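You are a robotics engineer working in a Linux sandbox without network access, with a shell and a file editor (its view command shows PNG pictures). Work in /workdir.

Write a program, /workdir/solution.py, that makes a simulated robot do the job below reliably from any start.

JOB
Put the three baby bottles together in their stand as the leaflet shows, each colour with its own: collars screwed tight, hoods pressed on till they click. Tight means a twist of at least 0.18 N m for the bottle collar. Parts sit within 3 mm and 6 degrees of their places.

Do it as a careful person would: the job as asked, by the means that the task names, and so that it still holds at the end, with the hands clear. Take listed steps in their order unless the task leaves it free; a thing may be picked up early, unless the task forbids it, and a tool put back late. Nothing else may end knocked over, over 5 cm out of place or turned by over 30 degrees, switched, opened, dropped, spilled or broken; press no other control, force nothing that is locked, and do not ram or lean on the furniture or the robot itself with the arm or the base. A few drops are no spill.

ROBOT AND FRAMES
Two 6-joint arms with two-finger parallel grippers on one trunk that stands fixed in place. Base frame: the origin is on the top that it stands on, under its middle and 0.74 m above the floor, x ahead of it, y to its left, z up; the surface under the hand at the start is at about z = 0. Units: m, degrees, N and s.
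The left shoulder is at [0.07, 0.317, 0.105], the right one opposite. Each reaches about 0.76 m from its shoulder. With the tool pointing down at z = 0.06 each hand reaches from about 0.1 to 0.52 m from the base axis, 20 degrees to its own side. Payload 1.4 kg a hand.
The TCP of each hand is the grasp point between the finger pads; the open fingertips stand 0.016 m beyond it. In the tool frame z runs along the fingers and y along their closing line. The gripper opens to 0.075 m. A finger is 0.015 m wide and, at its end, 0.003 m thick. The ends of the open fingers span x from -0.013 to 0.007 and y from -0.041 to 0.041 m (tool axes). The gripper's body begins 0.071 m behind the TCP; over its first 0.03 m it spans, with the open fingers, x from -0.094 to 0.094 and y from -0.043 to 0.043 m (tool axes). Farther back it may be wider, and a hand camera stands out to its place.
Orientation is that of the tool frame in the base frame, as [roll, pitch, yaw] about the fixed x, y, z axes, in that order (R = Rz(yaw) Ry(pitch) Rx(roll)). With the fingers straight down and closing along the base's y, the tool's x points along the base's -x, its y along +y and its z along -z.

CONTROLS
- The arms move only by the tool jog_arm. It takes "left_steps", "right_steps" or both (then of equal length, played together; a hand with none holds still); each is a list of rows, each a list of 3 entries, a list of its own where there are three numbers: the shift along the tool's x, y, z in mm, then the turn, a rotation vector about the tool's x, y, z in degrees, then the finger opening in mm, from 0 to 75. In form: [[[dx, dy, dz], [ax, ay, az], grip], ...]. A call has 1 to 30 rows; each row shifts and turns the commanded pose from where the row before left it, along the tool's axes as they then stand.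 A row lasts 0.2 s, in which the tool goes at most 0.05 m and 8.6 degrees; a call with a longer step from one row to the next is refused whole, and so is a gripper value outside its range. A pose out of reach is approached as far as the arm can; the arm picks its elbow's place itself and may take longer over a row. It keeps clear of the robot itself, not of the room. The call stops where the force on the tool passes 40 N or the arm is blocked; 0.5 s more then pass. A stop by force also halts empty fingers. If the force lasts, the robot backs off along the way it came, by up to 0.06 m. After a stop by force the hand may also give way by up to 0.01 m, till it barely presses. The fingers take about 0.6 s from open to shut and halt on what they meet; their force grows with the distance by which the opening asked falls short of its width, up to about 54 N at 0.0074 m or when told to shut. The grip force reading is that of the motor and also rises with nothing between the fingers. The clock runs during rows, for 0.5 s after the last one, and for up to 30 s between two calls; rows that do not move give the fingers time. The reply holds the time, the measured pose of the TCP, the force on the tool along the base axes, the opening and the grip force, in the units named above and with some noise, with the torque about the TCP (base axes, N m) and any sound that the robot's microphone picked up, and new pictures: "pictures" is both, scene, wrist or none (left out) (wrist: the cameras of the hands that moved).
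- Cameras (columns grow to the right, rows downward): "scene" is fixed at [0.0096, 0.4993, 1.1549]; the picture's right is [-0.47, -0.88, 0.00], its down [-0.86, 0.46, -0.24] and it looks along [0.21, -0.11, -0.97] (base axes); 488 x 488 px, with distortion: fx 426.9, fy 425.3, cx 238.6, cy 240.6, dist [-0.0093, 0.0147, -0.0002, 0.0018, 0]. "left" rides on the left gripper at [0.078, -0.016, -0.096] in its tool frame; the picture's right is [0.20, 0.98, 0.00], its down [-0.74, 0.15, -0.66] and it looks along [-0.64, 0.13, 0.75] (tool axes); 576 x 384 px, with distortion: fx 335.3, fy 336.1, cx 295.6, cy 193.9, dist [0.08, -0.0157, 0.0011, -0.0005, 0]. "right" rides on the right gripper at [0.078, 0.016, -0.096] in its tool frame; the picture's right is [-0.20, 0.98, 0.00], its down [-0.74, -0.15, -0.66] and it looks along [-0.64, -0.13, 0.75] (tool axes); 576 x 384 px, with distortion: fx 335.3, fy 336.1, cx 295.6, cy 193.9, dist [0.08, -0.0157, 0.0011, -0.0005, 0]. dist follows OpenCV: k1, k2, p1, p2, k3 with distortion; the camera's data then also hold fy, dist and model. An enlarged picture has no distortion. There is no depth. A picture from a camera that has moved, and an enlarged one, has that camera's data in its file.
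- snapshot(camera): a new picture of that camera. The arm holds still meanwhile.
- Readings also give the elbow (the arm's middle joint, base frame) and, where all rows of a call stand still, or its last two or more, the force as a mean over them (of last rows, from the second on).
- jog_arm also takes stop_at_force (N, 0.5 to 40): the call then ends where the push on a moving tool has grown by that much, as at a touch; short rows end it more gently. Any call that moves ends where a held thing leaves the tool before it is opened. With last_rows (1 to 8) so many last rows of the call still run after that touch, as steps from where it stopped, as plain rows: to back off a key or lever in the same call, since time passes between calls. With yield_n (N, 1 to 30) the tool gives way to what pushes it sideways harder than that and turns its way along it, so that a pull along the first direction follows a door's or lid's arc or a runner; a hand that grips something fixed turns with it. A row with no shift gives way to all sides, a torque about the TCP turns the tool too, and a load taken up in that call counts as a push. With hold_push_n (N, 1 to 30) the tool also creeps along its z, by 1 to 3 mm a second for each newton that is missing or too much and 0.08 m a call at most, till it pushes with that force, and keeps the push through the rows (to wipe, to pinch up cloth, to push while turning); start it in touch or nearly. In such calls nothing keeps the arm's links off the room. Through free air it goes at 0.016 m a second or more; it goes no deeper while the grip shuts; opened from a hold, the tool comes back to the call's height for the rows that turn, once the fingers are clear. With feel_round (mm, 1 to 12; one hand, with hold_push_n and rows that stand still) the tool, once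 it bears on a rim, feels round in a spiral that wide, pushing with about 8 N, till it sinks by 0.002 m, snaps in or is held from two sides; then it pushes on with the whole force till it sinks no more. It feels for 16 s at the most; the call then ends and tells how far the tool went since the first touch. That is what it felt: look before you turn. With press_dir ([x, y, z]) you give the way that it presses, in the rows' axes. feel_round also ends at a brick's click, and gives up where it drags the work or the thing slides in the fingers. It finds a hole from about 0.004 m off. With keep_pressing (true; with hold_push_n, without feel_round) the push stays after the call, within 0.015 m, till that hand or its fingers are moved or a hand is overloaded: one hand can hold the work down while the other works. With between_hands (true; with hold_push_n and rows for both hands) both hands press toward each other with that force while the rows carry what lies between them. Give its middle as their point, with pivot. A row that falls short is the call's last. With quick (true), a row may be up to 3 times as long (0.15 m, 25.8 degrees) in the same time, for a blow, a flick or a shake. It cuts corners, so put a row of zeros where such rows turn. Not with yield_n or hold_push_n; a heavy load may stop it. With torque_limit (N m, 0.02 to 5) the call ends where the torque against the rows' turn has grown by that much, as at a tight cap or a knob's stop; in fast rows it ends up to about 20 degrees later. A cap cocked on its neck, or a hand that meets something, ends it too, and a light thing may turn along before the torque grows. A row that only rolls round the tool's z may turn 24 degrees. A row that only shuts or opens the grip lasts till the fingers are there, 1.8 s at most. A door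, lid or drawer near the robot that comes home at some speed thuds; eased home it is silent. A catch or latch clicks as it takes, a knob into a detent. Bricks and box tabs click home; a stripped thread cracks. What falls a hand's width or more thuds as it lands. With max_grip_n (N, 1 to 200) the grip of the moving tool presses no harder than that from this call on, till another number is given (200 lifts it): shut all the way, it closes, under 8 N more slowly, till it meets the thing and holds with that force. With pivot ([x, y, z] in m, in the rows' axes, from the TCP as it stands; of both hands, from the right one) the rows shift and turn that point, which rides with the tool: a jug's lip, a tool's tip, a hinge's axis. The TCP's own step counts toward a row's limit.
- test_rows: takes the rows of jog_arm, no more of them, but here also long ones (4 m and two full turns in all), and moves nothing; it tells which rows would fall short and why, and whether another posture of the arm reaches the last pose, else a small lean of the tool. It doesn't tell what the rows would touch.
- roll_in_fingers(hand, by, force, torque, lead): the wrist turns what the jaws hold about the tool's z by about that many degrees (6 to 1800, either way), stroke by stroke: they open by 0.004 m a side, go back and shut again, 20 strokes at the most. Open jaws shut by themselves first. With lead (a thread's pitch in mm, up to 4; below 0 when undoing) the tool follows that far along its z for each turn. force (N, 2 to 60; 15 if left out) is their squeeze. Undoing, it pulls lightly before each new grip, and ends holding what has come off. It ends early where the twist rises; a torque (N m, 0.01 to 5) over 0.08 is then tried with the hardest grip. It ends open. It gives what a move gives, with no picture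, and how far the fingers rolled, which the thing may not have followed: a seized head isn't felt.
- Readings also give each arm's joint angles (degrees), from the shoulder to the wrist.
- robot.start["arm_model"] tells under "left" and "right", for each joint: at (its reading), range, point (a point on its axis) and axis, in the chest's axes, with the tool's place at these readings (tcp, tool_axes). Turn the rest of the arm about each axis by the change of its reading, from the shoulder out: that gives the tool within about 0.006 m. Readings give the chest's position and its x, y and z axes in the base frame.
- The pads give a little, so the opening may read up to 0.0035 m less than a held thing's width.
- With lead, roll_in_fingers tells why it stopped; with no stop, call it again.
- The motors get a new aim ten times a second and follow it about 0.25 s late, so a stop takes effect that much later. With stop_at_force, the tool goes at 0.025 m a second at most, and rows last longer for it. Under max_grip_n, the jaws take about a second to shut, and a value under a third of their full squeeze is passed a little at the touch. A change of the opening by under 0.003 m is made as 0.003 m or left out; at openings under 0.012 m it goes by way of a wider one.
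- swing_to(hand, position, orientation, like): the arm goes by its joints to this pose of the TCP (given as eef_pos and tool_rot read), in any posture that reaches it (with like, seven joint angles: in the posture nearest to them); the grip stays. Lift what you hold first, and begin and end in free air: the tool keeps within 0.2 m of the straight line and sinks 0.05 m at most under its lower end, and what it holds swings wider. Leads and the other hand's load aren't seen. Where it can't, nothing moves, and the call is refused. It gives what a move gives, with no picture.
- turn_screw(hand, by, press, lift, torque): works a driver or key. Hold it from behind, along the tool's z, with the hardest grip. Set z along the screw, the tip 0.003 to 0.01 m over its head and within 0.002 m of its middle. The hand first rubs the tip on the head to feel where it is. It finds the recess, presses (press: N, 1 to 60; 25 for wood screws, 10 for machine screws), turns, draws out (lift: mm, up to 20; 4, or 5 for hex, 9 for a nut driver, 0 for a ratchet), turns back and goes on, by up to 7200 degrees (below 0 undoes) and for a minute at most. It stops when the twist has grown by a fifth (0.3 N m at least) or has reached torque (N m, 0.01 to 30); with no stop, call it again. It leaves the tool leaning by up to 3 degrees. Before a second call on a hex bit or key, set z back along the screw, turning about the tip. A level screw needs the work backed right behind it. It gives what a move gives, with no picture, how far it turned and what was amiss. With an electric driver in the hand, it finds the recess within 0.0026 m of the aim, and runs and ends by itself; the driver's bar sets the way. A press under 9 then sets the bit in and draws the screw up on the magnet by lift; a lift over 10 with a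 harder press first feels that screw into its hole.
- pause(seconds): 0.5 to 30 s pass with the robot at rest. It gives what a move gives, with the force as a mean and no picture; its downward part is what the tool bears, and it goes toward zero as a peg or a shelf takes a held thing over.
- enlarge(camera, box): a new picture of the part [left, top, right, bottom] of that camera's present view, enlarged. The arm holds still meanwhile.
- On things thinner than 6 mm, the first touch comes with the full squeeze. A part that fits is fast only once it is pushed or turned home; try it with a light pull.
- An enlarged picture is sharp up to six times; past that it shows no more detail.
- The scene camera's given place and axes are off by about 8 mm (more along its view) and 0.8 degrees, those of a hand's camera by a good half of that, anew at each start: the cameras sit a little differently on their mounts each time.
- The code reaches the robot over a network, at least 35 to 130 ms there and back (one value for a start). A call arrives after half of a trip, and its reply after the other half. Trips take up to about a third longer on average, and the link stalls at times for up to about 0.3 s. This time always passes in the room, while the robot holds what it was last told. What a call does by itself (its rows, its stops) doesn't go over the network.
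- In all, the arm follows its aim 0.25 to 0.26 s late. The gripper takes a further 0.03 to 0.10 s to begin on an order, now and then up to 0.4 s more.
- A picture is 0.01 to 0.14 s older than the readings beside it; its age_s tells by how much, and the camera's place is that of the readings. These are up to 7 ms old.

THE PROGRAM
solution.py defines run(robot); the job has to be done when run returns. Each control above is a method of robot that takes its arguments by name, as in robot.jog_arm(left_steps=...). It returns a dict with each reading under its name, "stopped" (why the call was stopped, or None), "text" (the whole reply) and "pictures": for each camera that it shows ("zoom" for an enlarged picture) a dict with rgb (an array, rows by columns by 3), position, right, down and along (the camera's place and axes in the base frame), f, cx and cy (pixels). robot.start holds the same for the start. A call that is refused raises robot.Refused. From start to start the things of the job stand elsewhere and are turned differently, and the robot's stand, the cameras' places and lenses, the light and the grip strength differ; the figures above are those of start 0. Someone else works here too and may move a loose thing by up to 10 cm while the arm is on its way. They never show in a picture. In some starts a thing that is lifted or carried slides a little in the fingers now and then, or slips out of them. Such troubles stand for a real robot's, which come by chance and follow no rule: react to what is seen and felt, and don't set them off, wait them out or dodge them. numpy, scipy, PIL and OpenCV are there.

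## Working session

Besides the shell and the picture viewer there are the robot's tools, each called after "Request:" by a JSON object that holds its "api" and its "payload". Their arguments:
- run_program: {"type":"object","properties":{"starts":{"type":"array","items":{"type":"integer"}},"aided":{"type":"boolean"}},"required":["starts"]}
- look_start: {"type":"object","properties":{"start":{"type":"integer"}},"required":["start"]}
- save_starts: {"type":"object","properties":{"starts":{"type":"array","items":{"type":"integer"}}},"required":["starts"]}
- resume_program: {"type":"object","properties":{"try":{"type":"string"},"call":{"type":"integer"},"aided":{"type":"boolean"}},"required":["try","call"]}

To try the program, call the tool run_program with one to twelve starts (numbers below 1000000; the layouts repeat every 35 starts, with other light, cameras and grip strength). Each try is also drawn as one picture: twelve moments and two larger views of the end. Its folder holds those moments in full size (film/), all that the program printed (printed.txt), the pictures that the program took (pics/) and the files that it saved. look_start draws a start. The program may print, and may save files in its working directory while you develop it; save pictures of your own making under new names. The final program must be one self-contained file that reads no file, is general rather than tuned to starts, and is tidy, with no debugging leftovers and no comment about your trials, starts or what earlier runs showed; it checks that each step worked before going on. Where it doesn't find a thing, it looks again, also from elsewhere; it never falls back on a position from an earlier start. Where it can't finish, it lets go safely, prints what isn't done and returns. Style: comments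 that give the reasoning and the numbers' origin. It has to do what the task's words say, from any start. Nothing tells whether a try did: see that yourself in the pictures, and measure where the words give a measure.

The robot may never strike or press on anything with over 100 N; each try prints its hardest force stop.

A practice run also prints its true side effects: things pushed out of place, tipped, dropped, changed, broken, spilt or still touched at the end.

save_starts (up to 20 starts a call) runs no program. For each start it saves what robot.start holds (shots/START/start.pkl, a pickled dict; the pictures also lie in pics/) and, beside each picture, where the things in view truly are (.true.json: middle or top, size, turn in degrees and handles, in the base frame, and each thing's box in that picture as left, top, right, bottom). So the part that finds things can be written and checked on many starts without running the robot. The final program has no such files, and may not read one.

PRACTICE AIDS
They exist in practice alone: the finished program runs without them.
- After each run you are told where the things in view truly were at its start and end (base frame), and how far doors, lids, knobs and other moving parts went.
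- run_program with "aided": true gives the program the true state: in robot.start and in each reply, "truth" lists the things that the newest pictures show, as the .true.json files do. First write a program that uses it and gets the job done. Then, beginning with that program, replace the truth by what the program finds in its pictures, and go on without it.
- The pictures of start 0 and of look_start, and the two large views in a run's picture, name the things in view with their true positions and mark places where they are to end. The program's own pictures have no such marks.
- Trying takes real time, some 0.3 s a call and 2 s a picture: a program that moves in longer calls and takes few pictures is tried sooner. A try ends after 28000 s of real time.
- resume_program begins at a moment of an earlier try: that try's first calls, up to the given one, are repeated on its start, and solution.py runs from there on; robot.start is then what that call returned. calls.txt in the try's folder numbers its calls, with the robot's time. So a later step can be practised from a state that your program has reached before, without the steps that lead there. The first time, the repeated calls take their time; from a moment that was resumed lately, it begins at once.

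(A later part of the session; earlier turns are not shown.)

```bash
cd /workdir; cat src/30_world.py
```

```text
# ------------------------------------------------------------------------------ what is where

CELL = .003
SURE = 1.2                                          # credit that no single picture can give


class World:
    """One Kalman filter over both arms' faults and all things' places and axes. Each sighting thus
    both finds a thing and calibrates the arm, and the newest one counts most where the hand now is."""

    def __init__(self, arms):
        self.arms, self.things = arms, []
        self.covariance = block_diag(fault_covariance(), fault_covariance())
        self.looked_from = {arm: arm.motors for arm in arms}
        self.last_seen = {}                         # where each sort of part last went missing
        self.leaflet = 1, 0, 0                      # x of its foot, least and most y; once they are known
        self.dropped = set()                        # the sorts that may lie any way up

    def rows(self, member):
        size = len(FAULT_SPREAD)
        if member in self.arms:
            return size * self.arms.index(member) + np.arange(size)
        return 2 * size + 6 * self.things.index(member) + np.arange(6)

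    def add(self, thing, shift, tilt):
        self.things.append(thing)
        self.covariance = block_diag(self.covariance, thing.spread(shift, tilt))

    def remove(self, thing):
        for axis in (0, 1):
            self.covariance = np.delete(self.covariance, self.rows(thing), axis)
        self.things.remove(thing)

    def lose(self, thing):
        if thing.rested or thing.holder:
            place = thing.holder.pose()[0] if thing.holder else thing.place
            self.last_seen.setdefault((thing.colour, thing.kind), []).append(place)
        self.remove(thing)

    def renew(self, thing, pose, shift, tilt, holder=None):
        """Start a thing afresh at the pose of another."""
        self.remove(thing)
        thing.place, thing.axis, thing.dent, thing.holder = pose.place, pose.axis, pose.dent, holder
        self.add(thing, shift, tilt)

    def shake(self, things, shift, tilt=0.):
        """These things may have been moved a little, all as one."""
        rows = np.concatenate([self.rows(thing) for thing in things])
        self.covariance[np.ix_(rows, rows)] += np.tile(things[0].spread(shift, tilt), (len(things),) * 2)

    def joined(self, rates):
        whole = np.zeros((len(next(iter(rates.values()))), len(self.covariance)))
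        for member, rate in rates.items():
            whole[:, self.rows(member)] = rate
        return whole

    def learn(self, rates, misfit, noise, limit=np.inf):
        """Take in a measurement that misses its forecast by `misfit` and changes with the members at
        these rates. One that is off by many times the spread counts less; beyond `limit`, not at all."""
        rates = self.joined(rates)
        shared = self.covariance @ rates.T
        spread = rates @ shared + noise
        surprise = misfit @ np.linalg.solve(spread, misfit)
        if surprise > limit:
            return False
        gain = np.linalg.solve(spread * max(1, surprise / (6 + 2 * len(misfit))), shared.T).T
        self.covariance = self.covariance - gain @ shared.T
        self.covariance = (self.covariance + self.covariance.T) / 2
        change = gain @ misfit
        for arm in self.arms:
            arm.faults = arm.faults + change[self.rows(arm)]
        for thing in self.things:
            thing.nudge(change[self.rows(thing)])
        return True

    def learn_mount(self, views):
        """Where the fingers show tells how the camera sits on the hand."""
        arm, misfit, mount = views[0].arm, mount_misfit(views), slice(MOUNT_SHIFT.start, MOUNT_TURN.stop)
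        spread, x = FAULT_SPREAD[mount], np.zeros(6)

        def residuals(x):
            return np.r_[misfit(np.r_[np.zeros(mount.start), x * spread, 0, 0, 0]) / 2, x]

        def rates(x):
            return np.array([residuals(x + e) - residuals(x - e) for e in .02 * np.eye(6)]).T / .04

        for softness in (10, 3, .7):
            best = least_squares(residuals, x, rates, loss="cauchy", f_scale=softness)
            x = best.x
        arm.faults[mount], rows = x * spread, self.rows(arm)[mount]
        information = best.jac.T @ best.jac + np.eye(6)
        self.covariance[np.ix_(rows, rows)] = np.linalg.inv(information) * np.outer(spread, spread)

    def rest(self, thing):
        """A loose thing touches the table or a board; a ring stands level on its plate."""
        thing.rested = True
        if thing.kind == "ring":
            misfit = np.r_[BOARD, 0, 0] - thing.state()[2:5]
            self.learn({thing: np.eye(6)[2:5]}, misfit, np.diag([.0003, .002, .002]) ** 2, 60)
            return
        r, h, z = thing.lowest()
        rate = np.r_[UP, -r * unit(thing.axis[:2]), h]
        self.learn({thing: rate[None]}, np.array([BOARD / 2 - z]), np.array([[.004 ** 2]]), 16)

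    def tie(self, thing, base, height, shift, tilt):
        """The thing sits on the other's axis at this height, within a shift and a tilt."""
        rate = np.eye(6) + height * np.eye(6, k=3)
        self.learn({thing: np.eye(6), base: -rate}, rate @ base.state() - thing.state(),
                   np.diag(np.r_[shift, tilt, tilt, 1] ** 2))

    def forecast(self, view, thing):
        """The thing in the camera's frame, and how that changes with the arm's faults and its own state."""
        arm, small = view.arm, 1e-5
        faults = arm.faults + np.r_[[0 * arm.faults], small * np.eye(len(arm.faults))]
        p, R = arm.camera(faults) if thing.holder else view.pose(faults)
        states = np.c_[apply(R.swapaxes(1, 2), thing.place - p), thing.axis @ R]
        return thing.within(p[0], R[0]), {arm: (states[1:] - states[0]).T / small, thing: block_diag(R[0].T, R[0].T)}

    def take_in(self, view, thing, sighting, limit):
        guess, rates = self.forecast(view, thing)
        return self.learn(rates, sighting.thing.state() - guess.state(), sighting.covariance, limit)

    def in_view(self, view):
        """The things in front of the camera, each in the camera's frame."""
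        pose, camera = view.pose(), view.arm.camera()
        seen = {t: t.within(*camera if t.holder else pose) for t in self.things if t.holder in (None, view.arm)}
        return {t: s for t, s in seen.items() if .03 < s.middle()[2] and norm(s.middle()) < .6
                and (abs(s.middle()[:2]) - .03 < s.middle()[2] * view.centre / view.f).all()}

    def drift(self, view):
        """What was learnt of the wander fades over some 30 degrees of the joints' way."""
        arm, rows = view.arm, self.rows(view.arm)[WANDER]
        kept = np.exp(-norm(view.motors - self.looked_from[arm]) / rad(30) - .01)
        self.looked_from[arm], arm.faults[WANDER] = view.motors, kept * arm.faults[WANDER]
        self.covariance[rows] *= kept
        self.covariance[:, rows] *= kept
        self.covariance[rows, rows] += (1 - kept ** 2) * FAULT_SPREAD[WANDER] ** 2

    def two_faced(self, thing):
        """Whether it may be the other way round. The band of a lying bottle is the same both ways, and so
        nearly is the outline of a fallen collar or hood; only printed lines and inner edges tell."""
        fallen = thing.kind in ("collar", "hood") and (thing.colour, thing.kind) in self.dropped
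        return not (thing.holder or thing.seated) and (fallen or thing.kind == "bottle" and thing.axis[2] < .5)

    def track(self, view, thing):
        """Follow a known thing into a view: its score, 0 if it is missing, None if it is hidden."""
        guess, rates = self.forecast(view, thing)
        rates = self.joined(rates)
        others = [seen for t, seen in self.in_view(view).items() if t is not thing]
        faint = thing.kind == "teat" or bool(thing.holder)          # a held part lies in the hand's shadow
        sighting = fit(view, guess, rates @ self.covariance @ rates.T, others, faint)
        if not sighting or sighting.share < .25:
            return None
        taken = sighting.score >= GOOD and self.take_in(view, thing, sighting, 60)
        if not taken and sighting.score > .8 and sighting.share > .5 and not (thing.seated or thing.holder):
            self.shake([thing], .01, rad(10))       # plain to see but a little way off: it has rolled or been nudged
            taken = self.take_in(view, thing, sighting, 60)
        if not taken:
            if sighting.share < (.6 if sighting.score > .15 else .4):
                return None
            thing.credit -= SURE * sighting.share * ramp(-norm(guess.middle()), -.6, -.35)
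            return 0
        # Seen from near by, true parts match by 0.8 or more, and other things by 0.67 at the most.
        thing.best = max(thing.best, sighting.score * min(sighting.share + .2, 1))
        proven = thing.best > .72 or thing.credit > SURE or thing.seated
        thing.credit = min(thing.credit + sighting.score * sighting.share, 1.9 * SURE if proven else SURE)
        if self.two_faced(thing):
            twin = fit(view, sighting.thing.reversed(), sighting.covariance * 1e-6, others)
            thing.sense += (sighting.score - twin.score) * sighting.share if twin else 0
            if thing.sense < 0:
                thing.sense *= -1
                self.renew(thing, thing.reversed(), .003, rad(4))
        return sighting.score

    def missing(self):
        """The sorts of part of which not all are known for sure."""
        sure = [(t.colour, t.kind) for t in self.things if t.credit > SURE or t.seated or t.holder]
        return {(colour, kind) for colour in KINDS for kind in KINDS[colour]
                if sure.count((colour, kind)) < (3 if kind in ("vent", "teat") else 1)}

    def study(self, view, covered=()):
        """Bring everything up to date from a view; returns what `track` said of each thing."""
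        self.drift(view)
        # The plainest things come first, so that the faint ones are sought in a narrow place.
        order = sorted(self.in_view(view), key=lambda t: (not t.holder, t.kind in ("bottle", "teat"), -t.credit))
        shown = {thing: self.track(view, thing) for thing in order if thing not in covered}
        # A loose thing that fits poorly may be of another kind, or tilted: it is sought anew.
        poor = [t for t, score in shown.items() if score is not None and not (t.seated or t.holder)
                and score < .8 and t.best < .9]
        wanted = self.missing() | {(t.colour, kind) for t in poor for kind in KINDS[t.colour]}
        known = [seen for t, seen in self.in_view(view).items()
                 if t not in poor and shown.get(t) != 0 or t.seated or t.holder]
        for sighting in discover(view, known, wanted, self.dropped):
            thing = sighting.thing.carried(*view.pose())
            rivals = [t for t in self.things if not t.holder and t.colour == thing.colour
                      and norm(t.middle() - thing.middle()) < .028]
            if all(not t.seated and (shown.get(t) == 0 or sighting.score > max(shown.get(t) or 0, t.best - .05) + .06)
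                   for t in rivals):
                for rival in rivals:
                    self.remove(rival)
                self.add(thing, .1, 1)
                self.take_in(view, thing, sighting, np.inf)
                thing.credit = thing.best = sighting.score * sighting.share
        self.weed()
        return shown

    def weed(self):
        """Forget what was missed too often, what has turned out to be in the very place of a surer
        thing, and the leaflet's drawings: those seem to lie in or behind it."""
        foot, y_low, y_high = self.leaflet
        for thing in [t for t in self.things if not (t.seated or t.holder)]:
            x, y, z = thing.middle()
            double = any(t is not thing and not t.holder and t.colour == thing.colour
                         and (t.seated or t.credit >= thing.credit) and norm(t.middle() - thing.middle()) < .012
                         for t in self.things)
            if double or x > foot + .17 or x - z * np.tan(rad(30)) > foot + .004 and y_low + .015 < y < y_high - .015:
                self.remove(thing)
            elif thing.credit < .1:
                self.lose(thing)
            elif thing.credit > SURE and not thing.rested:
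                self.rest(thing)


class Table:
    """What the pictures show of the top itself, averaged over all views on a grid of 3 mm: where it
    is bare wood, how deep its tint is, and where it is black at the height of the pegs' holes."""

    def __init__(self):
        self.cells = np.stack(np.meshgrid(np.arange(0, .7, CELL), np.arange(-.9, .92, CELL), indexing="ij"), -1)
        self.sums, self.counts = np.zeros((2, 3) + self.cells.shape[:2], np.float32)

    def add(self, view):
        p, R = view.pose()
        grey = view.image.mean(2)
        wood = (abs(view.cold) < .07) & (abs(view.deep) < .2)
        around = cv2.medianBlur(grey.astype(np.uint8), 25)
        hole = ramp(1 - grey / (around + 5.), .45, .65) * (blur(wood, 6) < .5)
        for layer, (z, image) in enumerate(((0, wood), (0, np.clip(view.deep, -.25, .1)), (PEG_TOP, hole))):
            points = (self.cells - p[:2]) @ R[:2] + (z - p[2]) * R[2]
            pixels = view.pixel(points)
            usable = sample(np.float32(~view.fingers), pixels) * (norm(points, axis=-1) < .5)
            self.sums[layer] += usable * sample(np.float32(image), pixels)
            self.counts[layer] += usable

    def mean(self, layer):
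        return self.sums[layer] / (self.counts[layer] + .5)

    def spots(self, radius):
        """Places 3 cm apart with bare wood all round."""
        clearing = CELL * cv2.distanceTransform(np.uint8(self.mean(0) > .5), cv2.DIST_L2, 0)
        return self.cells[::10, ::10][clearing[::10, ::10] > radius]

    def leaflet(self, middle):
        """The leaflet's foot, 0.42 m long and roughly behind the stand, is a step from the wood's tint
        to the paper's. Returns its x and its least and most y, with room for its being askew."""
        x, y = np.moveaxis(self.cells, -1, 0)
        deep = blur(self.mean(1), 1)
        step = np.clip(np.roll(deep, 4, 0) - np.roll(deep, -4, 0), 0, .15)
        best = np.argmax(cv2.blur(step, (round(.42 / CELL), 3)) * (x > .42) * (x < .62) * (abs(y - middle) < .11))
        return x.flat[best] - .008, y.flat[best] - .222, y.flat[best] + .222

    def pegs(self, things, leaflet):
        """The row of three black spots that is not made of collars, print or the robot's screws."""
        black = np.minimum(blur(self.mean(2), 1), .3)
        x, y = np.moveaxis(self.cells, -1, 0)
        black[(x < .12) | (x > leaflet[0] - .03) & (y > leaflet[1]) & (y < leaflet[2]) | (y < leaflet[1])] = 0
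        for thing in things:
            if thing.kind == "collar":
                black[norm(self.cells - thing.place[:2], axis=-1) < .045] = 0
        rows = []
        for step in PEG_PITCH * about(2, rad(np.arange(0, 180, 1.5)))[:, :2, 0]:
            shift = np.round(step / CELL).astype(int)
            total = black + np.roll(black, shift, (0, 1)) + np.roll(black, -shift, (0, 1))
            rows.append((total.max(), self.cells.reshape(-1, 2)[total.argmax()] + np.outer([-1, 0, 1], step)))
        return max(rows, key=lambda row: row[0])[1]
```

View /workdir/runs/047_start2035/film.png

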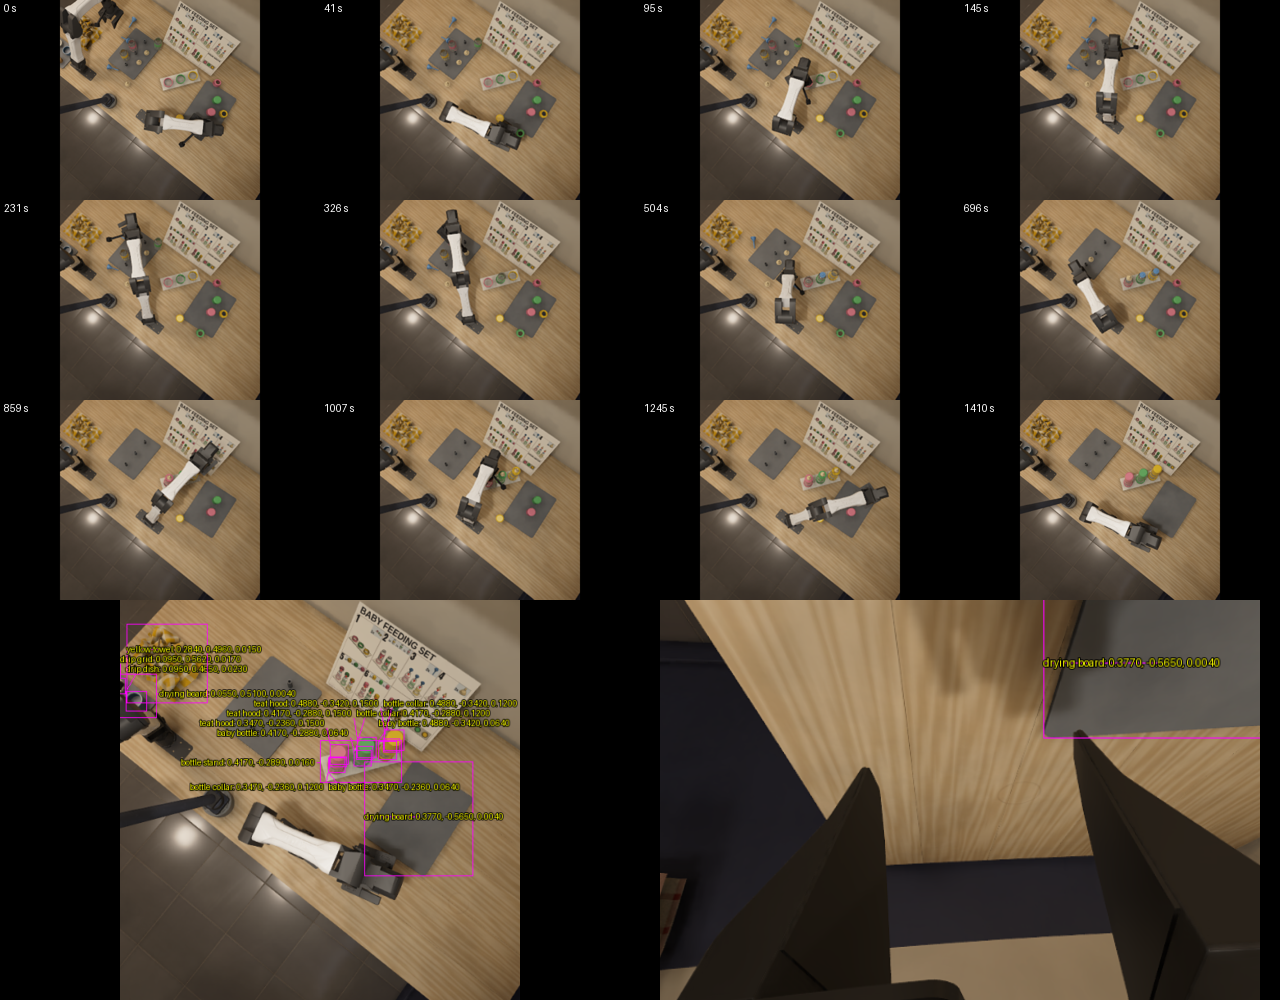

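```bash
cd /workdir; sed -n 1,415p src/20_sight.py
```

```text
# ------------------------------------------------------------------------------ pictures
# Colours are told by their tint, log(R/G) and log(B/G), taken against that of the wooden top, so
# that neither the light nor a camera's cast matters. Of the tint's two parts, `cold` runs from
# pink to green and `deep` from blue over grey and wood to yellow.

GRIPPER_ROW = 335                                   # from this row on the hand sees its own body


def tint(rgb):
    light = np.log(rgb + 4)
    return light[..., [0, 2]] - light[..., 1:2]


def blur(image, width):
    return cv2.GaussianBlur(image.astype(np.float32), (0, 0), width)


def sample(image, at):
    at = at.astype(np.float32)
    return cv2.remap(image, at[..., 0], at[..., 1], cv2.INTER_LINEAR, borderMode=cv2.BORDER_REPLICATE)


def wood_tint(views):
    """The commonest of the brownish tints."""
    pixels = np.concatenate([blur(view.rgb, 1.5)[::3, ::3].reshape(-1, 3) for view in views])
    counts, reds, blues = np.histogram2d(*tint(pixels[pixels[:, 1] > 50]).T, 120, [[0, .6], [-.8, -.2]])
    i, j = np.unravel_index(blur(counts, 4).argmax(), counts.shape)
    return np.float32([reds[i] + .0025, blues[j] + .0025])


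def undistorted(picture):
    """The picture as a plain pinhole camera would take it, and which of its pixels are real."""
    lens = np.array([[picture["f"], 0, picture["cx"]], [0, picture["fy"], picture["cy"]], [0, 0, 1]])
    plain = lens.copy()
    plain[1, 1] = picture["f"]
    maps = cv2.initUndistortRectifyMap(lens, np.array(picture["dist"], float), None, plain,
                                       picture["rgb"].shape[1::-1], cv2.CV_32FC1)
    real = cv2.remap(np.ones(maps[0].shape, np.uint8), *maps, cv2.INTER_NEAREST)
    real[GRIPPER_ROW:] = 0
    return (cv2.remap(picture["rgb"], *maps, cv2.INTER_CUBIC, borderMode=cv2.BORDER_REPLICATE),
            cv2.erode(real, np.ones((7, 7)), borderValue=0))


class View:
    """A hand camera's picture, with the arm's readings at that moment."""

    def __init__(self, arm, picture):
        self.arm, self.motors, self.slack, self.opening = arm, arm.motors, arm.slack.copy(), arm.opening
        self.f, self.centre = picture["f"], np.array([picture["cx"], picture["cy"]])
        self.rgb, self.real = undistorted(picture)

    def developed(self):
        """A copy that also tells how much each pixel looks like each of the parts' colours."""
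        view = copy(self)
        view.develop()
        return view

    def develop(self):
        self.image = blur(self.rgb, .7)
        red, blue = np.moveaxis(tint(self.image) - self.arm.wood, -1, 0)
        self.cold, self.deep = cold, deep = -.87 * red - .48 * blue, .48 * red - .87 * blue
        self.fingers = self.finger_mask()
        lit = ramp(self.image.max(2), 18, 35)
        # A teat is only 0.02 to 0.05 colder than the wood and the boards, so their level is taken locally.
        smooth, level = blur(cold, 1.8), np.zeros((96, 144), np.float32)
        small, usable = smooth[::4, ::4], ((self.image[..., 1] > 50) & ~self.fingers)[::4, ::4]
        for band in (.03, .02, .012, .012):
            plain = usable & (small - level < band) & (level - small < .02 + band / 3)
            level = blur(small * plain, 8) / (blur(plain, 8) + 1e-3)
        above = smooth - cv2.resize(level, cold.shape[::-1])
        self.likeness = {name: (lit * like).astype(np.float32) for name, like in {
            "green": ramp(cold - .6 * np.maximum(deep, 0), .1, .45) * ramp(deep, -.6, -.45),
            "pink": ramp(-cold, .08, .32),
            "yellow": ramp(deep, .2, .6) * ramp(cold, .03, .15),
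            "blue": ramp(-deep, .38, .58) * ramp(cold, 0, .05) * ramp(-cold, -.45, -.3),
            "beige": ramp(above, .005, .024) * ramp(-above, -.14, -.09) * ramp(deep, -.24, -.14)
            * ramp(-deep, -.4, -.28)}.items()}

    def finger_mask(self):
        place, axes = self.arm.camera()
        mask = np.zeros_like(self.real)
        for flip in ([1, 1, 1], [1, -1, 1]):
            for piece in FINGER_PIECES:
                corners = self.pixel(((piece.points + [0, self.opening / 2, 0]) * flip - place) @ axes)
                cv2.fillConvexPoly(mask, cv2.convexHull(corners.round().astype(np.int32)), 1)
        return cv2.dilate(mask, np.ones((7, 7))) >= self.real

    def pose(self, faults=None):
        """The camera's true place and axes, for one set of faults or a stack of them."""
        arm = self.arm
        faults = arm.faults if faults is None else faults
        p, R = forward(arm.foot(faults), self.motors + joint_error(self.motors, self.slack, faults))
        place, axes = arm.camera(faults)
        return p + apply(R, place), R @ axes

    def pixel(self, points):
        return points[..., :2] / np.maximum(points[..., 2:], .01) * self.f + self.centre

    def ray(self, pixels):
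        return np.concatenate([(pixels - self.centre) / self.f, np.ones(pixels.shape[:-1] + (1,))], -1)

    def covers(self, pixels):
        return sample(self.real, pixels[None])[0] > 0

    def hidden(self, points):
        place, axes = self.arm.camera()
        return behind_fingers(place, points @ axes.T + place, self.opening)


# ------------------------------------------------------------------------------ fitting a part to a picture
# Here things are given in the camera's frame. A part's edges are of three sorts: its RIM against
# the background, a CREASE between two of its faces, and a printed LINE.

RIM, CREASE, LINE = range(3)
GOOD = .5                                           # share of edges that must match; true fits get 0.7 to 1
Edges = namedtuple("Edges", "points pixels normals lengths sorts share")
Sighting = namedtuple("Sighting", "thing covariance score share")


def cast(thing, rays, outlines=OUTLINE):
    """Depth at which each ray meets the part's skin from outside (inf if not), and which piece of it."""
    inward = np.linalg.inv(thing.axes())
    (ox, oy, oz), (dx, dy, dz) = -inward @ thing.place, inward @ rays.T
    outline = np.array(outlines[thing.kind])[..., None] / 1000
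    (r0, h0), (r1, h1) = outline[:-1].swapaxes(0, 1), outline[1:].swapaxes(0, 1)
    h1 = np.where(h0 == h1, h0 + 1e-5, h1)          # a flat face is a very blunt cone
    slope = (r1 - r0) / (h1 - h0)
    apex = r0 + slope * (oz - h0)
    a, b = dx * dx + dy * dy - (slope * dz) ** 2, ox * dx + oy * dy - apex * slope * dz
    with np.errstate(all="ignore"):
        t = (-b - np.sign(h1 - h0) * np.sqrt(b * b - a * (ox * ox + oy * oy - apex * apex))) / a
        h = oz + t * dz
        t = np.where(((h - h0) * (h - h1) <= 0) & (t > 0), t, np.inf)
    return t.min(0), t.argmin(0)


def edges_of(view, thing, others):
    """Points on the edges that the part shows, past the fingers and the other things."""
    axes = thing.axes()
    eye, outline = np.linalg.solve(axes, -thing.place), np.array(OUTLINE[thing.kind]) / 1000
    printed = np.array(PRINTED.get(thing.kind, [])).reshape(-1, 2) / 1000
    points, strokes = [], []                        # each point stands for a short stroke of its edge
    for r, h in [*np.unique(outline[outline[:, 0] > 0], axis=0), *printed]:
        count = int(r / .0005) + 6
        x, y = np.cos(np.arange(count) * 2 * np.pi / count), np.sin(np.arange(count) * 2 * np.pi / count)
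        if thing.kind == "bottle":                  # its far side is too pale through the plastic
            x, y = np.array([x, y])[:, x * eye[0] + y * eye[1] > r]
        points.append(np.c_[r * x, r * y, h + 0 * x])
        strokes.append(np.c_[-y, x, 0 * x] * 2 * np.pi * r / count)
    sorts = np.repeat([RIM] * (len(points) - len(printed)) + [LINE] * len(printed), [len(p) for p in points])
    for (r0, h0), (r1, h1) in zip(outline, outline[1:]):
        grazing = (r0 + (r1 - r0) / (h1 - h0 + 1e-9) * (eye[2] - h0)) / (np.hypot(*eye[:2]) + 1e-9)
        count = int(np.hypot(r1 - r0, h1 - h0) / .0025) + 1
        for side in (1, -1) if abs(grazing) < 1 else ():
            out = about(2, np.arctan2(eye[1], eye[0]) + side * np.arccos(grazing))[:, 0]
            stroke = ((r1 - r0) * out + (h1 - h0) * UP) / count
            points.append(r0 * out + h0 * UP + (np.arange(count)[:, None] + .5) * stroke)
            strokes.append(np.tile(stroke, (count, 1)))
    points, strokes = thing.place + np.concatenate(points) @ axes.T, np.concatenate(strokes) @ axes.T
    sorts = np.r_[sorts, np.full(len(points) - len(sorts), RIM)]
    if not len(points):
        return Edges(*[np.zeros(0)] * 5, 0)
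    pixels = view.pixel(points)
    along = view.pixel(points + strokes / 2) - view.pixel(points - strokes / 2)
    lengths, normals, depth = norm(along, axis=1), unit(along[:, ::-1] * [1, -1]), points[:, 2]

    # A ray just on either side of each point tells what sort of edge it lies on, if any.
    aside = normals * np.maximum(.3, .00012 * view.f / depth)[:, None]
    reach, piece = (x.reshape(2, -1) for x in cast(thing, view.ray(np.r_[pixels - aside, pixels + aside])))
    hit, faces = np.isfinite(reach), unit(np.diff(outline, axis=0))
    normals[hit[1] & ~hit[0]] *= -1
    front = reach.min(0) > depth - .004
    rim = (hit[0] != hit[1]) & front & (sorts == RIM)
    crease = hit.all(0) & front & (reach.min(0) < depth + .004) & (sorts == RIM)
    crease &= ((faces[piece[0]] * faces[piece[1]]).sum(1) < .8) | (reach.max(0) > depth + .01)
    sorts[crease] = CREASE
    whole = lengths[rim].sum() + 1e-9
    if thing.kind == "bottle":                      # end on, hardly anything of it shows
        whole /= max(ramp(np.hypot(*unit(eye - MIDDLE["bottle"] * UP)[:2]), .2, .5), .01)
    keep = (rim | crease | (sorts == LINE) & ~hit.any(0)) & view.covers(pixels) & (depth > .02)
    keep[keep] = ~view.hidden(points[keep])
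    for other in others:
        if keep.any() and angle_between(unit(other.middle()), unit(thing.middle())) < (
                .075 / norm(other.middle()) + .065 / norm(thing.middle())):
            at = np.nonzero(keep)[0]
            beyond = cast(other, view.ray(pixels[at] + 3 * normals[at]))[0]
            keep[at] = cast(other, view.ray(pixels[at] - 2 * normals[at]), COVER)[0] > depth[at] - .002
            if other.colour == thing.colour:
                sorts[at[np.isfinite(beyond) & (sorts[at] == RIM)]] = CREASE
    share = lengths[rim & keep].sum() / whole
    return Edges(points[keep], pixels[keep], normals[keep], lengths[keep], sorts[keep], share)


def edge_evidence(view, edges, colour, span, faint):
    """Along each edge point's normal: where the picture has edges, and how well they suit."""
    steps = np.arange(-span - 3, span + 3.1, .5)
    across, sorts = edges.normals[:, None, ::-1] * [1, -1], edges.sorts[:, None]
    at = edges.pixels[:, None] + steps[:, None] * edges.normals[:, None]

    def profile(image):
        return (sample(image, at - 1.5 * across) + sample(image, at) + sample(image, at + 1.5 * across)) / 3

    rgb, like = profile(view.image), profile(view.likeness[colour])
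    change = norm(rgb[:, 7:-5] - rgb[:, 5:-7], axis=2)
    contrast = change / (rgb[:, 6:-6].mean(2) + 25)
    inside, outside = like[:, 1:-11], like[:, 11:-1]
    # A teat's edge against wood has a third of the contrast of the coloured parts' edges.
    sharp = np.minimum(contrast / (.06 if colour == "beige" else .18), 1) * .8 + .2 * np.minimum(2 * contrast, 1)
    suits = np.where(sorts == RIM, np.maximum(inside - outside, np.maximum(.1 * inside, .45 * faint)) * sharp,
                     .6 * np.maximum(np.minimum(inside, outside), .6 * faint) * np.minimum(contrast / .2, 1))
    if (sorts == LINE).any():
        ink = profile({"yellow": .6 * view.deep + .4 * view.cold, "green": view.cold, "pink": -view.cold}[colour])
        ridge = ink[:, 6:-6] - np.maximum(ink[:, 1:-11], ink[:, 11:-1])
        suits = np.where(sorts == LINE, .8 * ramp(ridge, .01, .08), suits)
        change = np.where(sorts == LINE, ink[:, 6:-6], change)
    before, here, after = change[:, :-2], change[:, 1:-1], change[:, 2:]
    between = .25 * np.clip((before - after) / np.minimum(before - 2 * here + after, -1e-9), -1, 1)
    return steps[7:-7] + between, suits[:, 1:-1] * ((here >= after) & (here > before))


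def edge_rates(view, edges, thing):
    """How far each edge point moves along its normal per change of the thing's state."""
    points, normals = edges.points, edges.normals
    pull = np.c_[normals, -(normals * points[:, :2]).sum(1) / points[:, 2]] * view.f / points[:, 2:]
    return np.c_[pull, np.cross(np.cross(points - thing.place, pull), thing.axis)]


def best_shift(view, edges, colour, reach, faint):
    """The shift in the picture that puts the most of the part's colour just inside its rim."""
    rim = np.nonzero(edges.sorts == RIM)[0][::2]
    step = max(1.5, reach / 12)
    grid = np.stack(np.meshgrid(*2 * [np.arange(-12, 13) * step]), -1).reshape(-1, 1, 2)
    grid = grid[norm(grid[:, 0], axis=1) <= reach]

    def sides(image, wide):
        return [sample(image, edges.pixels[rim] + grid + way * wide * edges.normals[rim]) for way in (-1, 1)]

    gain = sum(np.subtract(*sides(view.likeness[colour], wide)) for wide in (1 + step / 2, 2 + 1.5 * step))
    if faint:
        inside, outside = sides(view.image, .5 + step / 2)
        gain += 2 * ramp(norm(inside - outside, axis=2) / (inside.mean(2) + 25), .03, .15)
    return grid[np.argmax(gain @ edges.lengths[rim] * (1 - .3 * (norm(grid[:, 0], axis=1) / reach) ** 2)), 0]


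def fit(view, guess, covariance, others=(), faint=False):
    """Draw a guess with this covariance onto the picture's edges. None if too little of it shows.
    For a part whose tint is `faint`, any edge counts for something."""
    thing = guess.carried(np.zeros(3), np.eye(3))
    scale = view.f / max(thing.middle()[2], .03)
    belief = np.linalg.inv(4 * covariance + guess.spread(.003, rad(4)))
    for stage, span in enumerate((0, 7, 5, 3.5, 2.5)):
        edges = edges_of(view, thing, others)
        if (edges.sorts == RIM).sum() < 8:
            return None
        rates = edge_rates(view, edges, thing)
        if stage == 0:
            doubt = np.sqrt(np.einsum("ij,jk,ik->i", rates, covariance, rates)[edges.sorts == RIM].mean())
            thing.place += np.r_[best_shift(view, edges, thing.colour, np.clip(3 * doubt, 4, 50), faint) / scale, 0]
            continue
        span *= max(1, scale / 1800)
        offsets, suits = edge_evidence(view, edges, thing.colour, round(span), faint)
        change = np.zeros(6)
        # Each point is drawn to the edges near it, and "near" narrows from round to round.
        for near in span * np.array([.6, .4, .3, .22]):
            off = offsets - (rates @ change)[:, None]
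            pulls = suits * np.exp(-.5 * (off / near) ** 2)
            total = pulls.sum(1) + .15
            weights = np.minimum(edges.lengths, 4) / 12 / total / near ** 2      # one independent value in 12 px
            information = rates.T @ (rates * (weights * pulls.sum(1))[:, None]) + belief
            change = np.linalg.solve(information, rates.T @ (weights * (pulls * offsets).sum(1))
                                     + belief @ (guess.state() - thing.state()))
        thing.nudge(change)
    matched = (np.minimum(2 * suits, 1) * (abs(off) < 1 + .0003 * scale)).max(1)
    counts = edges.lengths * np.array([1, .15, .3])[edges.sorts]
    # The outlines and the lens are good to about 0.2 mm across the view and 0.6 % along it;
    # the width of squeezed rubber tells little of its distance.
    floor = thing.spread(.0002 + .25 / scale, rad(.8))
    floor[:3, :3] += np.outer(thing.middle(), thing.middle()) * (.006 + .03 * thing.dent.any()) ** 2
    floor[3:, 3:] += np.outer(thing.axis, thing.axis)
    return Sighting(thing, np.linalg.inv(information) + floor, matched @ counts / counts.sum(), edges.share)


def silhouette(view, thing, step=2):
    """A grid of pixels round the part, and which of them it covers."""
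    middle = thing.middle()
    reach = {"vent": .068, "teat": .033}.get(thing.kind, .042) * view.f * norm(middle) / middle[2] ** 2
    ticks = np.arange(-reach, reach, max(step, reach / 22))
    grid = view.pixel(middle) + np.stack(np.meshgrid(ticks, ticks), -1)
    return grid, np.isfinite(cast(thing, view.ray(grid.reshape(-1, 2)))[0]).reshape(grid.shape[:2])


def tilted(tilt, count):
    """Axes at this tilt (degrees), spread evenly all round."""
    return list(about(2, 2 * np.pi * np.arange(count) / count) @ about(1, rad(tilt)) @ UP)


def resting_axes(kind, dropped):
    """The ways in which a part may lie about: upright, with one side up on a board's edge, on its
    side, or on its head."""
    axes = [UP] + tilted(18, 6 * (kind in ("teat", "collar", "hood")))
    if kind in ("bottle", "vent") or dropped and kind != "ring":
        axes += tilted(LYING.get(kind, 90), 16)
    return axes + [-UP] * (dropped and kind in ("vent", "collar", "hood"))


def any_axes(kind):
    """Axes some 25 degrees apart, for a part that has caught on something in its fall."""
    tilts = np.arange(0, 91 if kind == "bottle" else 181, 22.5)     # a bottle's band is the same both ways
    return [axis for tilt in tilts for axis in tilted(tilt, max(round(16 * np.sin(rad(tilt))), 1))]


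def apparent_size(view, thing):
    grid, covered = silhouette(view, thing)
    return covered.sum() * (grid[0, 1, 0] - grid[0, 0, 0]) ** 2


def overlap(view, thing, patch, centre=None):
    """Common share of a patch and a part's silhouette; given the patch's centre, the part is
    first moved onto it."""
    grid, covered = silhouette(view, thing)
    size, area = covered.sum() * (grid[0, 1, 0] - grid[0, 0, 0]) ** 2, patch.sum()
    if not .22 * size < area < 2.5 * size:
        return 0
    if centre is not None:
        shift = centre - grid[covered].mean(0)
        grid, thing.place = grid + shift, thing.place + np.r_[shift * thing.middle()[2] / view.f, 0]
    common = sample(patch, grid)[covered].mean() * size
    return common / (size + area - common)


def evenness(view, thing):
    """Over a teat the tint varies by under 0.02; over print and patterned cloth, by 0.03 and more."""
    grid, covered = silhouette(view, thing)
    covered &= sample(np.uint8(view.fingers), grid) == 0
    return ramp(-sample(view.cold, grid)[covered].std(), -.05, -.02) if covered.any() else 0


def identify(view, patch, centre, colour, known, dropped):
    """The sighting that best accounts for a coloured patch, if any does."""
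    (p, R), merit, best = view.pose(), 0, None
    ray = R @ view.ray(centre)
    spot = p - ray * p[2] / min(ray[2], -1e-3)
    faint = colour == "beige"                       # on wood, only a teat's lit side has a tint of its own
    # Parts lie on the table. If none fits well there, a dropped one may have caught on something.
    cases = [(kind, False) for kind in KINDS[colour] if norm(spot - p) < .6 and -.1 < spot[0] < .8]
    cases += [(kind, True) for kind, _ in cases if (colour, kind) in dropped]
    for kind, caught in cases:
        if caught and merit > .8:
            break
        guesses = []
        for axis in any_axes(kind) if caught else resting_axes(kind, (colour, kind) in dropped):
            thing = Thing(kind, colour, np.zeros(3), axis)
            thing.place[2] = BOARD / 2 - thing.lowest()[2]
            way = ray * (thing.middle()[2] - p[2]) / ray[2]
            thing.place += p + way - thing.middle()
            if caught:                              # as near as the patch's size says, up to a stack's height
                nearer = 1 - np.sqrt(apparent_size(view, thing.within(p, R)) / patch.sum())
                thing.place -= way * np.clip(nearer, 0, min(.14 / abs(way[2]), .7))
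            thing = thing.within(p, R)
            guesses.append((overlap(view, thing, patch, centre) + .1 * (axis[2] > .99 and not caught), thing))
        for common, thing in sorted(guesses, key=lambda guess: -guess[0])[:4 + 2 * caught]:
            spread = thing.spread(np.array([.003, .003, .012]), rad(8))
            sighting = common > (.25 if faint else .35) and fit(view, thing, spread, known, faint)
            if sighting and sighting.share > .6:
                common = overlap(view, sighting.thing, patch)
                common = common ** .3 * evenness(view, sighting.thing) if faint else common ** .5
                if sighting.score * common - .1 * caught > merit:
                    merit, best = sighting.score * common - .1 * caught, sighting
    return best if merit > GOOD else None


def discover(view, known, wanted, dropped):
    """Sightings of parts in the coloured patches that the known things do not account for."""
    found = []
    for colour in sorted({colour for colour, _ in wanted}):
        # A teat's patch is ragged, and streaks in the wood are as pale as it, though narrow.
        smooth, narrow, levels = (2.5, 7, (.55, .28)) if colour == "beige" else (1, 2, (.5,))
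        like = blur(view.likeness[colour], smooth) * ~view.fingers
        for level in levels:
            for thing in known + [sighting.thing for sighting in found]:
                if thing.colour == colour:
                    grid, covered = silhouette(view, thing)
                    for x, y in grid[covered]:
                        cv2.circle(like, (round(x), round(y)), int(grid[0, 1, 0] - grid[0, 0, 0]) + 3, 0, -1)
            patches = cv2.morphologyEx(np.uint8(like > level), cv2.MORPH_OPEN, np.ones((narrow, narrow)))
            _, labels, boxes, centres = cv2.connectedComponentsWithStats(patches)
            sightings = [identify(view, np.float32(labels == i), centres[i], colour, known, dropped)
                         for i in np.nonzero(boxes[:, cv2.CC_STAT_AREA] > 150)[0] if i]
            found += [sighting for sighting in sightings if sighting and (colour, sighting.thing.kind) in wanted]
    return found


def mount_misfit(views):
    """The fingers are the one dark thing that stays put in all of an arm's pictures. Returns a
    function of the faults: how far (px) their modelled outline lies from that dark patch's."""
    view = views[0]
    grey = np.percentile([v.rgb.mean(2) for v in views], 70, axis=0).astype(np.float32)
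    low, high = cv2.erode(grey, np.ones((7, 7))), cv2.dilate(grey, np.ones((7, 7)))
    dark = np.uint8(np.where(high > 1.7 * low, 2 * grey < low + high, grey < .55 * np.median(grey[:100])))
    dark = cv2.morphologyEx(dark, cv2.MORPH_CLOSE, np.ones((5, 5)))
    outside = blur(cv2.distanceTransform(1 - dark, cv2.DIST_L2, 0) - cv2.distanceTransform(dark, cv2.DIST_L2, 0), 1)
    z = np.r_[16, 16, np.arange(14, -40, -4)]
    x0, x1, y0, y1 = (np.interp(-z, -FINGER[:, 0], FINGER[:, i]) for i in (1, 2, 3, 4))
    ridges = np.r_[np.c_[x0, y0, z], np.c_[x1, y1, z]] / 1000 + [0, view.opening / 2, 0]
    ridges = np.r_[ridges, ridges * [1, -1, 1]]

    def misfit(faults):
        place, axes = view.arm.camera(faults)
        pixels = view.pixel((ridges - place) @ axes)
        distances = map_coordinates(outside, pixels.T[::-1], order=1, mode="nearest")
        return distances * ramp(GRIPPER_ROW - pixels[:, 1], 0, 20)

    return misfit
```

```bash
cd /workdir; cat src/15_parts.py; cat dev/tr.sh; ls dev; cat dev/exp_shove.py 2>/dev/null || grep -n "shove" -r dev/*.py | head
```

```text
# ------------------------------------------------------------------------------ the parts
# Every part is a solid of revolution. OUTLINE: (radius, height) in mm up its opaque skin,
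# measured on enlarged pictures. BULK: cylinders (radius, from, to) in mm that enclose it.
# A part's place is the middle of its foot, its axis points to its top.

OUTLINE = {
    "bottle": [(26, 54.7), (26, 82.6)],              # the rest of it is clear plastic
    "vent": [(0, 0), (3, 0), (4, 1), (4, 47.3), (15, 66.8), (15, 71), (18.4, 71), (18.4, 79.3),
             (8.6, 79.3), (8.6, 83), (0, 83)],
    "teat": [(0, 0), (18.5, 0), (18.5, 2.5), (13.8, 2.5), (13.8, 10.2), (12.9, 13), (6.4, 20.6),
             (5.2, 24), (6.2, 31.5), (5.6, 33.8), (3, 36.6), (0, 37)],
    "collar": [(20, 0), (25.4, 0), (26.1, 1.2), (26.1, 18.8), (25.5, 19.4), (22.3, 19.4), (22.5, 25.7),
               (21.6, 26.7), (14.5, 26.7), (14.5, 24.7), (20, 24.7), (20, 0)],
    "hood": [(0, 45), (23, 45), (23, 0), (25.8, 0), (25.8, 40.7), (19.8, 46.6), (0, 46.6)],
    "ring": [(26.5, 0), (31, 0), (31, 23), (27.7, 23), (26.5, 21.4), (26.5, 0)]}
# A bottle's clear wall pales what lies behind it, so it counts as hiding that.
COVER = {**OUTLINE, "bottle": [(0, 0), (25.5, 0), (26, 85), (18.5, 98), (18.5, 110), (0, 110)]}
PRINTED = {"bottle": [(25.75, 15.4), (25.75, 27.8), (25.75, 40.2)]}       # the measuring lines
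BULK = {"bottle": [(26, 0, 92), (19, 92, 110)], "vent": [(4.5, 0, 50), (11, 50, 61), (18.5, 61, 83)],
        "teat": [(18.5, 0, 2.5), (14, 0, 17), (6.5, 17, 37)], "collar": [(26.1, 0, 27)],
        "hood": [(26, 0, 47)], "ring": [(31, -8, 23)]}
MIDDLE = {"bottle": .0687, "vent": .062, "teat": .01, "collar": .013, "hood": .023, "ring": .012}    # of what shows
LYING = {"vent": 78, "teat": 113}                   # tilt of those that rest on their flange and their tip
COLOURS = ("green", "pink", "yellow")
KINDS = {"pink": ("ring", "bottle", "collar", "hood"), "green": ("ring", "bottle", "collar", "hood"),
         "yellow": ("ring", "bottle", "collar", "hood"), "blue": ("vent",), "beige": ("teat",)}
PEG_TOP, PEG_RADIUS, PEG_PITCH = .044, .0085, .105  # the three drying pegs on one of the boards
BOARD = .008                                        # thickness of the boards and the stand's plate


class Thing:
    """A part in some frame: the base's, a camera's, or the tool's if an arm is its holder."""

    def __init__(self, kind, colour, place, axis, dent=0 * UP):
        self.kind, self.colour, self.place, self.axis = kind, colour, place, axis
        self.dent = dent                            # a grip flattens rubber along this, by its length squared
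        self.holder, self.seated = None, False
        self.credit = 0                             # grows with each sighting, drops with each miss
        self.best = 0                               # its best score in any picture
        self.sense = 0                              # evidence that it is this way round
        self.rested = False                         # whether the filter knows that it touches the table

    def __str__(self):
        return f"{self.colour} {self.kind}"

    def at(self, height):
        return self.place + height * self.axis

    def middle(self):
        return self.at(MIDDLE[self.kind])

    def axes(self):
        return (np.eye(3) - np.outer(self.dent, self.dent)) @ frame(self.axis)

    def state(self):
        return np.r_[self.place, self.axis]

    def nudge(self, change):
        self.place, self.axis = self.place + change[:3], unit(self.axis + change[3:])

    def carried(self, p, R):
        """The same part, seen from outside a frame that stands at p, R."""
        return Thing(self.kind, self.colour, p + R @ self.place, R @ self.axis, R @ self.dent)

    def within(self, p, R):
        return self.carried(-R.T @ p, R.T)

    def reversed(self):
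        return Thing(self.kind, self.colour, self.at(2 * MIDDLE[self.kind]), -self.axis)

    def lowest(self):
        """Radius and height of the rim that comes nearest the table, and that rim's lowest z."""
        r, h = np.array(COVER[self.kind]).T / 1000
        z = self.place[2] + h * self.axis[2] - r * np.hypot(*self.axis[:2])
        return r[z.argmin()], h[z.argmin()], z.min()

    def highest(self):
        return -Thing(self.kind, self.colour, -self.place, -self.axis).lowest()[2]

    def spread(self, shift, tilt):
        """Covariance of the state for these likely shifts (m) and tilts (rad) about the middle."""
        lever = np.vstack([-MIDDLE[self.kind] * np.eye(3), np.eye(3)])
        covariance = lever @ (tilt ** 2 * (np.eye(3) - np.outer(self.axis, self.axis)) + 1e-8 * np.eye(3)) @ lever.T
        covariance[:3, :3] += np.diag(np.square(shift) * np.ones(3))
        return covariance
#!/bin/bash
# tr.sh RUN [from to [width]] : without a range, only the non-look lines
f=$(ls -d /workdir/runs/*$1 | tail -1)/trace.txt
if [ -z "$2" ]; then grep -v "  look\| placed$" $f | cut -c1-150 | sed 's/ [0-9]*s\] /] /'; else awk -v a=$2 -v b=$3 '{n=substr($1,2)+0} n>=a && n<=b' $f | sed 's/ [0-9]*s\] */] /; s/look //' | cut -c1-${4:-150}; fi
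S.py
__pycache__
aims.py
audit.py
base.py
cache.py
cl.py
disc.py
ed.py
ends.py
err.py
exp
fing.py
hello.py
kin0.py
lk.py
mk.py
mont.py
moved.py
msgs.py
ov.py
peek.py
plan.py
plan2.py
plan3.py
plan4.py
pp.sh
prof.py
reach.py
replay.py
sees.py
seq.py
stiff.py
stops.py
sv.py
t.py
t2.py
tb.py
tb.sh
tb_make.py
tb_show.py
teat_make.py
teat_show.py
teat_test.py
tr.sh
truths.py
tx.py
vis0.py
wrap.py
xp.py
```

```bash
cd /workdir; cat dev/exp/shove*; cat dev/lk.py; for s in 18 19 20 23 24; do echo == $s; grep -n "stand has been\|SHOVE\|ring found" runs/046_start$s/trace.txt | cut -c1-160; done; dev/tr.sh 046_start20 505 575 200
```

```text
# the program's idea of the stand is displaced once (as if the stand had moved); one vent or teat check is denied
_put=Job.put; _acc=Job.accept; _rng=np.random.default_rng(); _n=Counter()
_when=int(_rng.integers(1,16)); _deny=(str(_rng.choice(['vent','teat'])),int(_rng.integers(1,3)),bool(_rng.integers(2)))
def put_(self,arm,stack,R):
    _n['put']+=1; _n[arm.load.kind]+=1; _n['fresh']=1
    if _n['put']==_when:
        c=np.mean([s[0].place for s in self.stacks.values()],0); d=about(2,_rng.uniform(0,6.3))[:,0]*_rng.uniform(.008,.05); T=about(2,_rng.normal(0,.08))
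        for s in self.stacks.values():
            for t in s: t.place=c+d+T@(t.place-c)
        print('SHOVE',arm.load,d,deg(turn_of(T)[2]))
        R=self.seating(arm,arm.load,stack)[1]
    return _put(self,arm,stack,R)
def acc_(self,stack):
    k=next_sort(stack)[1]
    if _n.pop('fresh',0) and not self.busy.load and (k,_n[k])==_deny[:2] and self.on_top(stack):
        print('DENY',k,'forgotten'*_deny[2])
        if _deny[2]: self.world.remove(self.on_top(stack))
        return False
    return _acc(self,stack)
Job.put=put_; Job.accept=acc_
_os=Job.open_steps
def _open(self):
    s=_os(self)
    return [] if self.arms[0].robot.n>1300 or _n['put']>max(_when+2,9) and all(t[-1].credit>0 for t in self.stacks.values()) and not self.busy.load and min(s,default=[9])[0]>=4 and not any(self.on_top(t) for t in self.stacks.values()) else s
Job.open_steps=_open
"show looks of a run: lk.py RUN n1 n2 ... [-r refit] [-z zoom] [-c x0,y0,x1,y1]"
import sys,glob; sys.path.insert(0,'/workdir/dev')
from sv import *
def looks(run):
    out={}; f=open(run+'/looks.pkl','rb')
    while True:
        try: d=pickle.load(f); out[d['n']]=d
        except EOFError: return out
def find(run): return run if '/' in run else sorted(glob.glob(f'/workdir/runs/*{run}'))[-1]
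class FA:
    foot=Arm.foot; camera=Arm.camera
def view_of(L,d):
    a=FA(); a.__dict__.update({k:d[k] for k in 'side faults mount wood motors slack opening'.split()})
    return View(a,getpic(L[d['n']][3],d['side'])).developed()
def items(v,d,refit):
    out=[]
    for r in d['rec']:
        o=[Thing(*x) for x in r['others']]
        s=fit(v,Thing(*r['guess']),r['cov'],o,r['guess'][0]=='teat') if refit else r['fit'] and Sighting(Thing(*r['fit']),None,r['score'],r['share'])
        if s and s.share>.2: out.append((s,(0,0,255) if s.score<.5 else (255,0,0),o))
    return out
if __name__=='__main__':
    a=sys.argv[1:]; opt=lambda k,d: (a.pop(a.index(k)+1),a.remove(k))[0] if k in a else d
    z=int(opt('-z',1)); c=opt('-c',None); cols=int(opt('-n',2)); refit='-r' in a and not a.remove('-r'); raw='-p' in a and not a.remove('-p')
    run=find(a[0]); L=load(run); K=looks(run); ims=[]
    for n in map(int,a[1:]):
        n=max(k for k in K if k<=n); d=K[n]; v=view_of(L,d)
        for it in [items(v,d,refit)]+[[]]*raw:
            im=draw(v,it,z)
            if c: x0,y0,x1,y1=[z*int(x) for x in c.split(',')]; im=im[y0:y1,x0:x1].copy()
            else: im=im[:345*z]
            cv2.putText(im,str(n),(4,16),0,.6,(255,255,255),2); ims.append(im)
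    cols=min(cols,len(ims)); ims+=[0*ims[0]]*(-len(ims)%cols)
    cv2.imwrite('/workdir/v/a.png',np.vstack([np.hstack(ims[i:i+cols]) for i in range(0,len(ims),cols)]))
== 18
246:[481 849s] SHOVE green collar [-0.04 -0.03  0.  ] -10.777014990698484
262:[506 893s] the stand has been moved
316:[615 1177s] trouble: no yellow ring found
== 19
216:[421 676s] SHOVE pink collar [ 0.02 -0.01  0.  ] 6.252945966076517
277:[548 834s] the stand has been moved
308:[609 966s] trouble: no green ring found
== 20
242:[459 803s] SHOVE yellow collar [ 0.02 -0.02  0.  ] -6.8809853987579395
269:[512 870s] the stand has been moved
300:[573 1024s] trouble: no green ring found
== 23
117:[236 457s] SHOVE pink bottle [-0.04  0.02  0.  ] 6.255515590939132
140:[294 538s] the stand has been moved
171:[354 677s] trouble: no green ring found
== 24
188:[351 599s] SHOVE green collar [0.02 0.02 0.  ] -5.760052294362531
218:[392 678s] the stand has been moved
249:[453 819s] trouble: no green ring found
[506] l  inspect<<genexpr> pr8/7! yr3/4! gr6/3? pc9/7! yb2/10! gb6/10! pb14/10! bt46/3? e(30.8,-18.0,-0.5) t1/0 bt42/10!
[508] l  inspect<<genexpr> gh86/4 gr4/7! yr4/7! pr7/6! pc17/7! gb3/10! yb5/10! pb5/10! bt41/10! e(30.8,-18.0,-0.5) t1/0 bt26/3?
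[510] l  inspect<<genexpr> gr6/5! yr6/4! pc9/8! gb5/10! yb3/9! pb4/10! bt25/8! e(33.9,-19.1,-0.5) t1/0 bt59/3
[512] l  inspect<<genexpr> gh85/8 yr1/6! yb2/10! bt42/10! e(33.9,-19.1,-0.5) t1/0 bt37/8!
[512] the stand has been moved
[514] l  find<follow_stand gc87/3 +beige teat[0.41 0.16 0.04] +yellow bottle[0.34 0.31 0.08]
[516] l  find<follow_stand bt41/10! -beige teat
[518] l  find<follow_stand 
[520] l  find<follow_stand gc87/10 yb71/10 +beige teat[0.43 0.27 0.03]
[522] l  find<follow_stand gh85/10 bt31/10! +green bottle[0.36 0.22 0.08] +pink bottle[0.39 0.14 0.08] -beige teat
[525] l  find<follow_stand gh86/5 gc89/7 yb57/7 pb70/10 gb57/10
[527] l  find<follow_stand yb71/10 gb77/10
[529] l  find<follow_stand gh85/10 ph89/6 gb85/10 pb77/10
[531] l  find<follow_stand gb38/6? yb73/10
[533] l  find<follow_stand gh87/10
[535] l  find<follow_stand gh84/10 yh87/10 gc83/5
[537] l  find<follow_stand yc79/10 e(1.0,0.9,1.4) t1/0
[539] l  find<follow_stand 
[541] l  find<follow_stand 
[543] l  find<follow_stand yc88/7 e(1.0,0.6,1.3) t1/0
[545] l  find<follow_stand gb46/7! yb50/9 +beige teat[0.43 0.24 0.03]
[547] l  find<follow_stand ph83/10 yh68/7
[549] l  find<follow_stand 
[551] l  find<follow_stand 
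[553] l  find<follow_stand gh82/9 yh100/3 gc72/4 pb77/4
[555] l  find<follow_stand yc80/10 e(1.2,0.4,1.1) t1/0
[557] l  find<follow_stand ph80/4
[559] l  find<follow_stand gh91/8
[561] l  find<follow_stand yc89/10 e(1.5,0.2,1.4) t1/0
[563] l  find<follow_stand 
[565] l  find<follow_stand gh92/5 ph81/10 yh90/10 gc82/8 pb83/5
[567] l  find<follow_stand yb68/10 gb73/8
[569] l  find<follow_stand yc90/6 e(1.3,0.3,1.1) t1/0
[571] l  find<follow_stand ph81/10 yh92/10
[573] l  find<follow_stand pb64/9 gb70/7 bt39/10! -beige teat
[573] trouble: no green ring found
[575] not done: the green bottle, from fitting the collar on
[575] not done: the pink bottle, from tightening the collar on
[575] not done: the yellow bottle, from fitting the collar on
```

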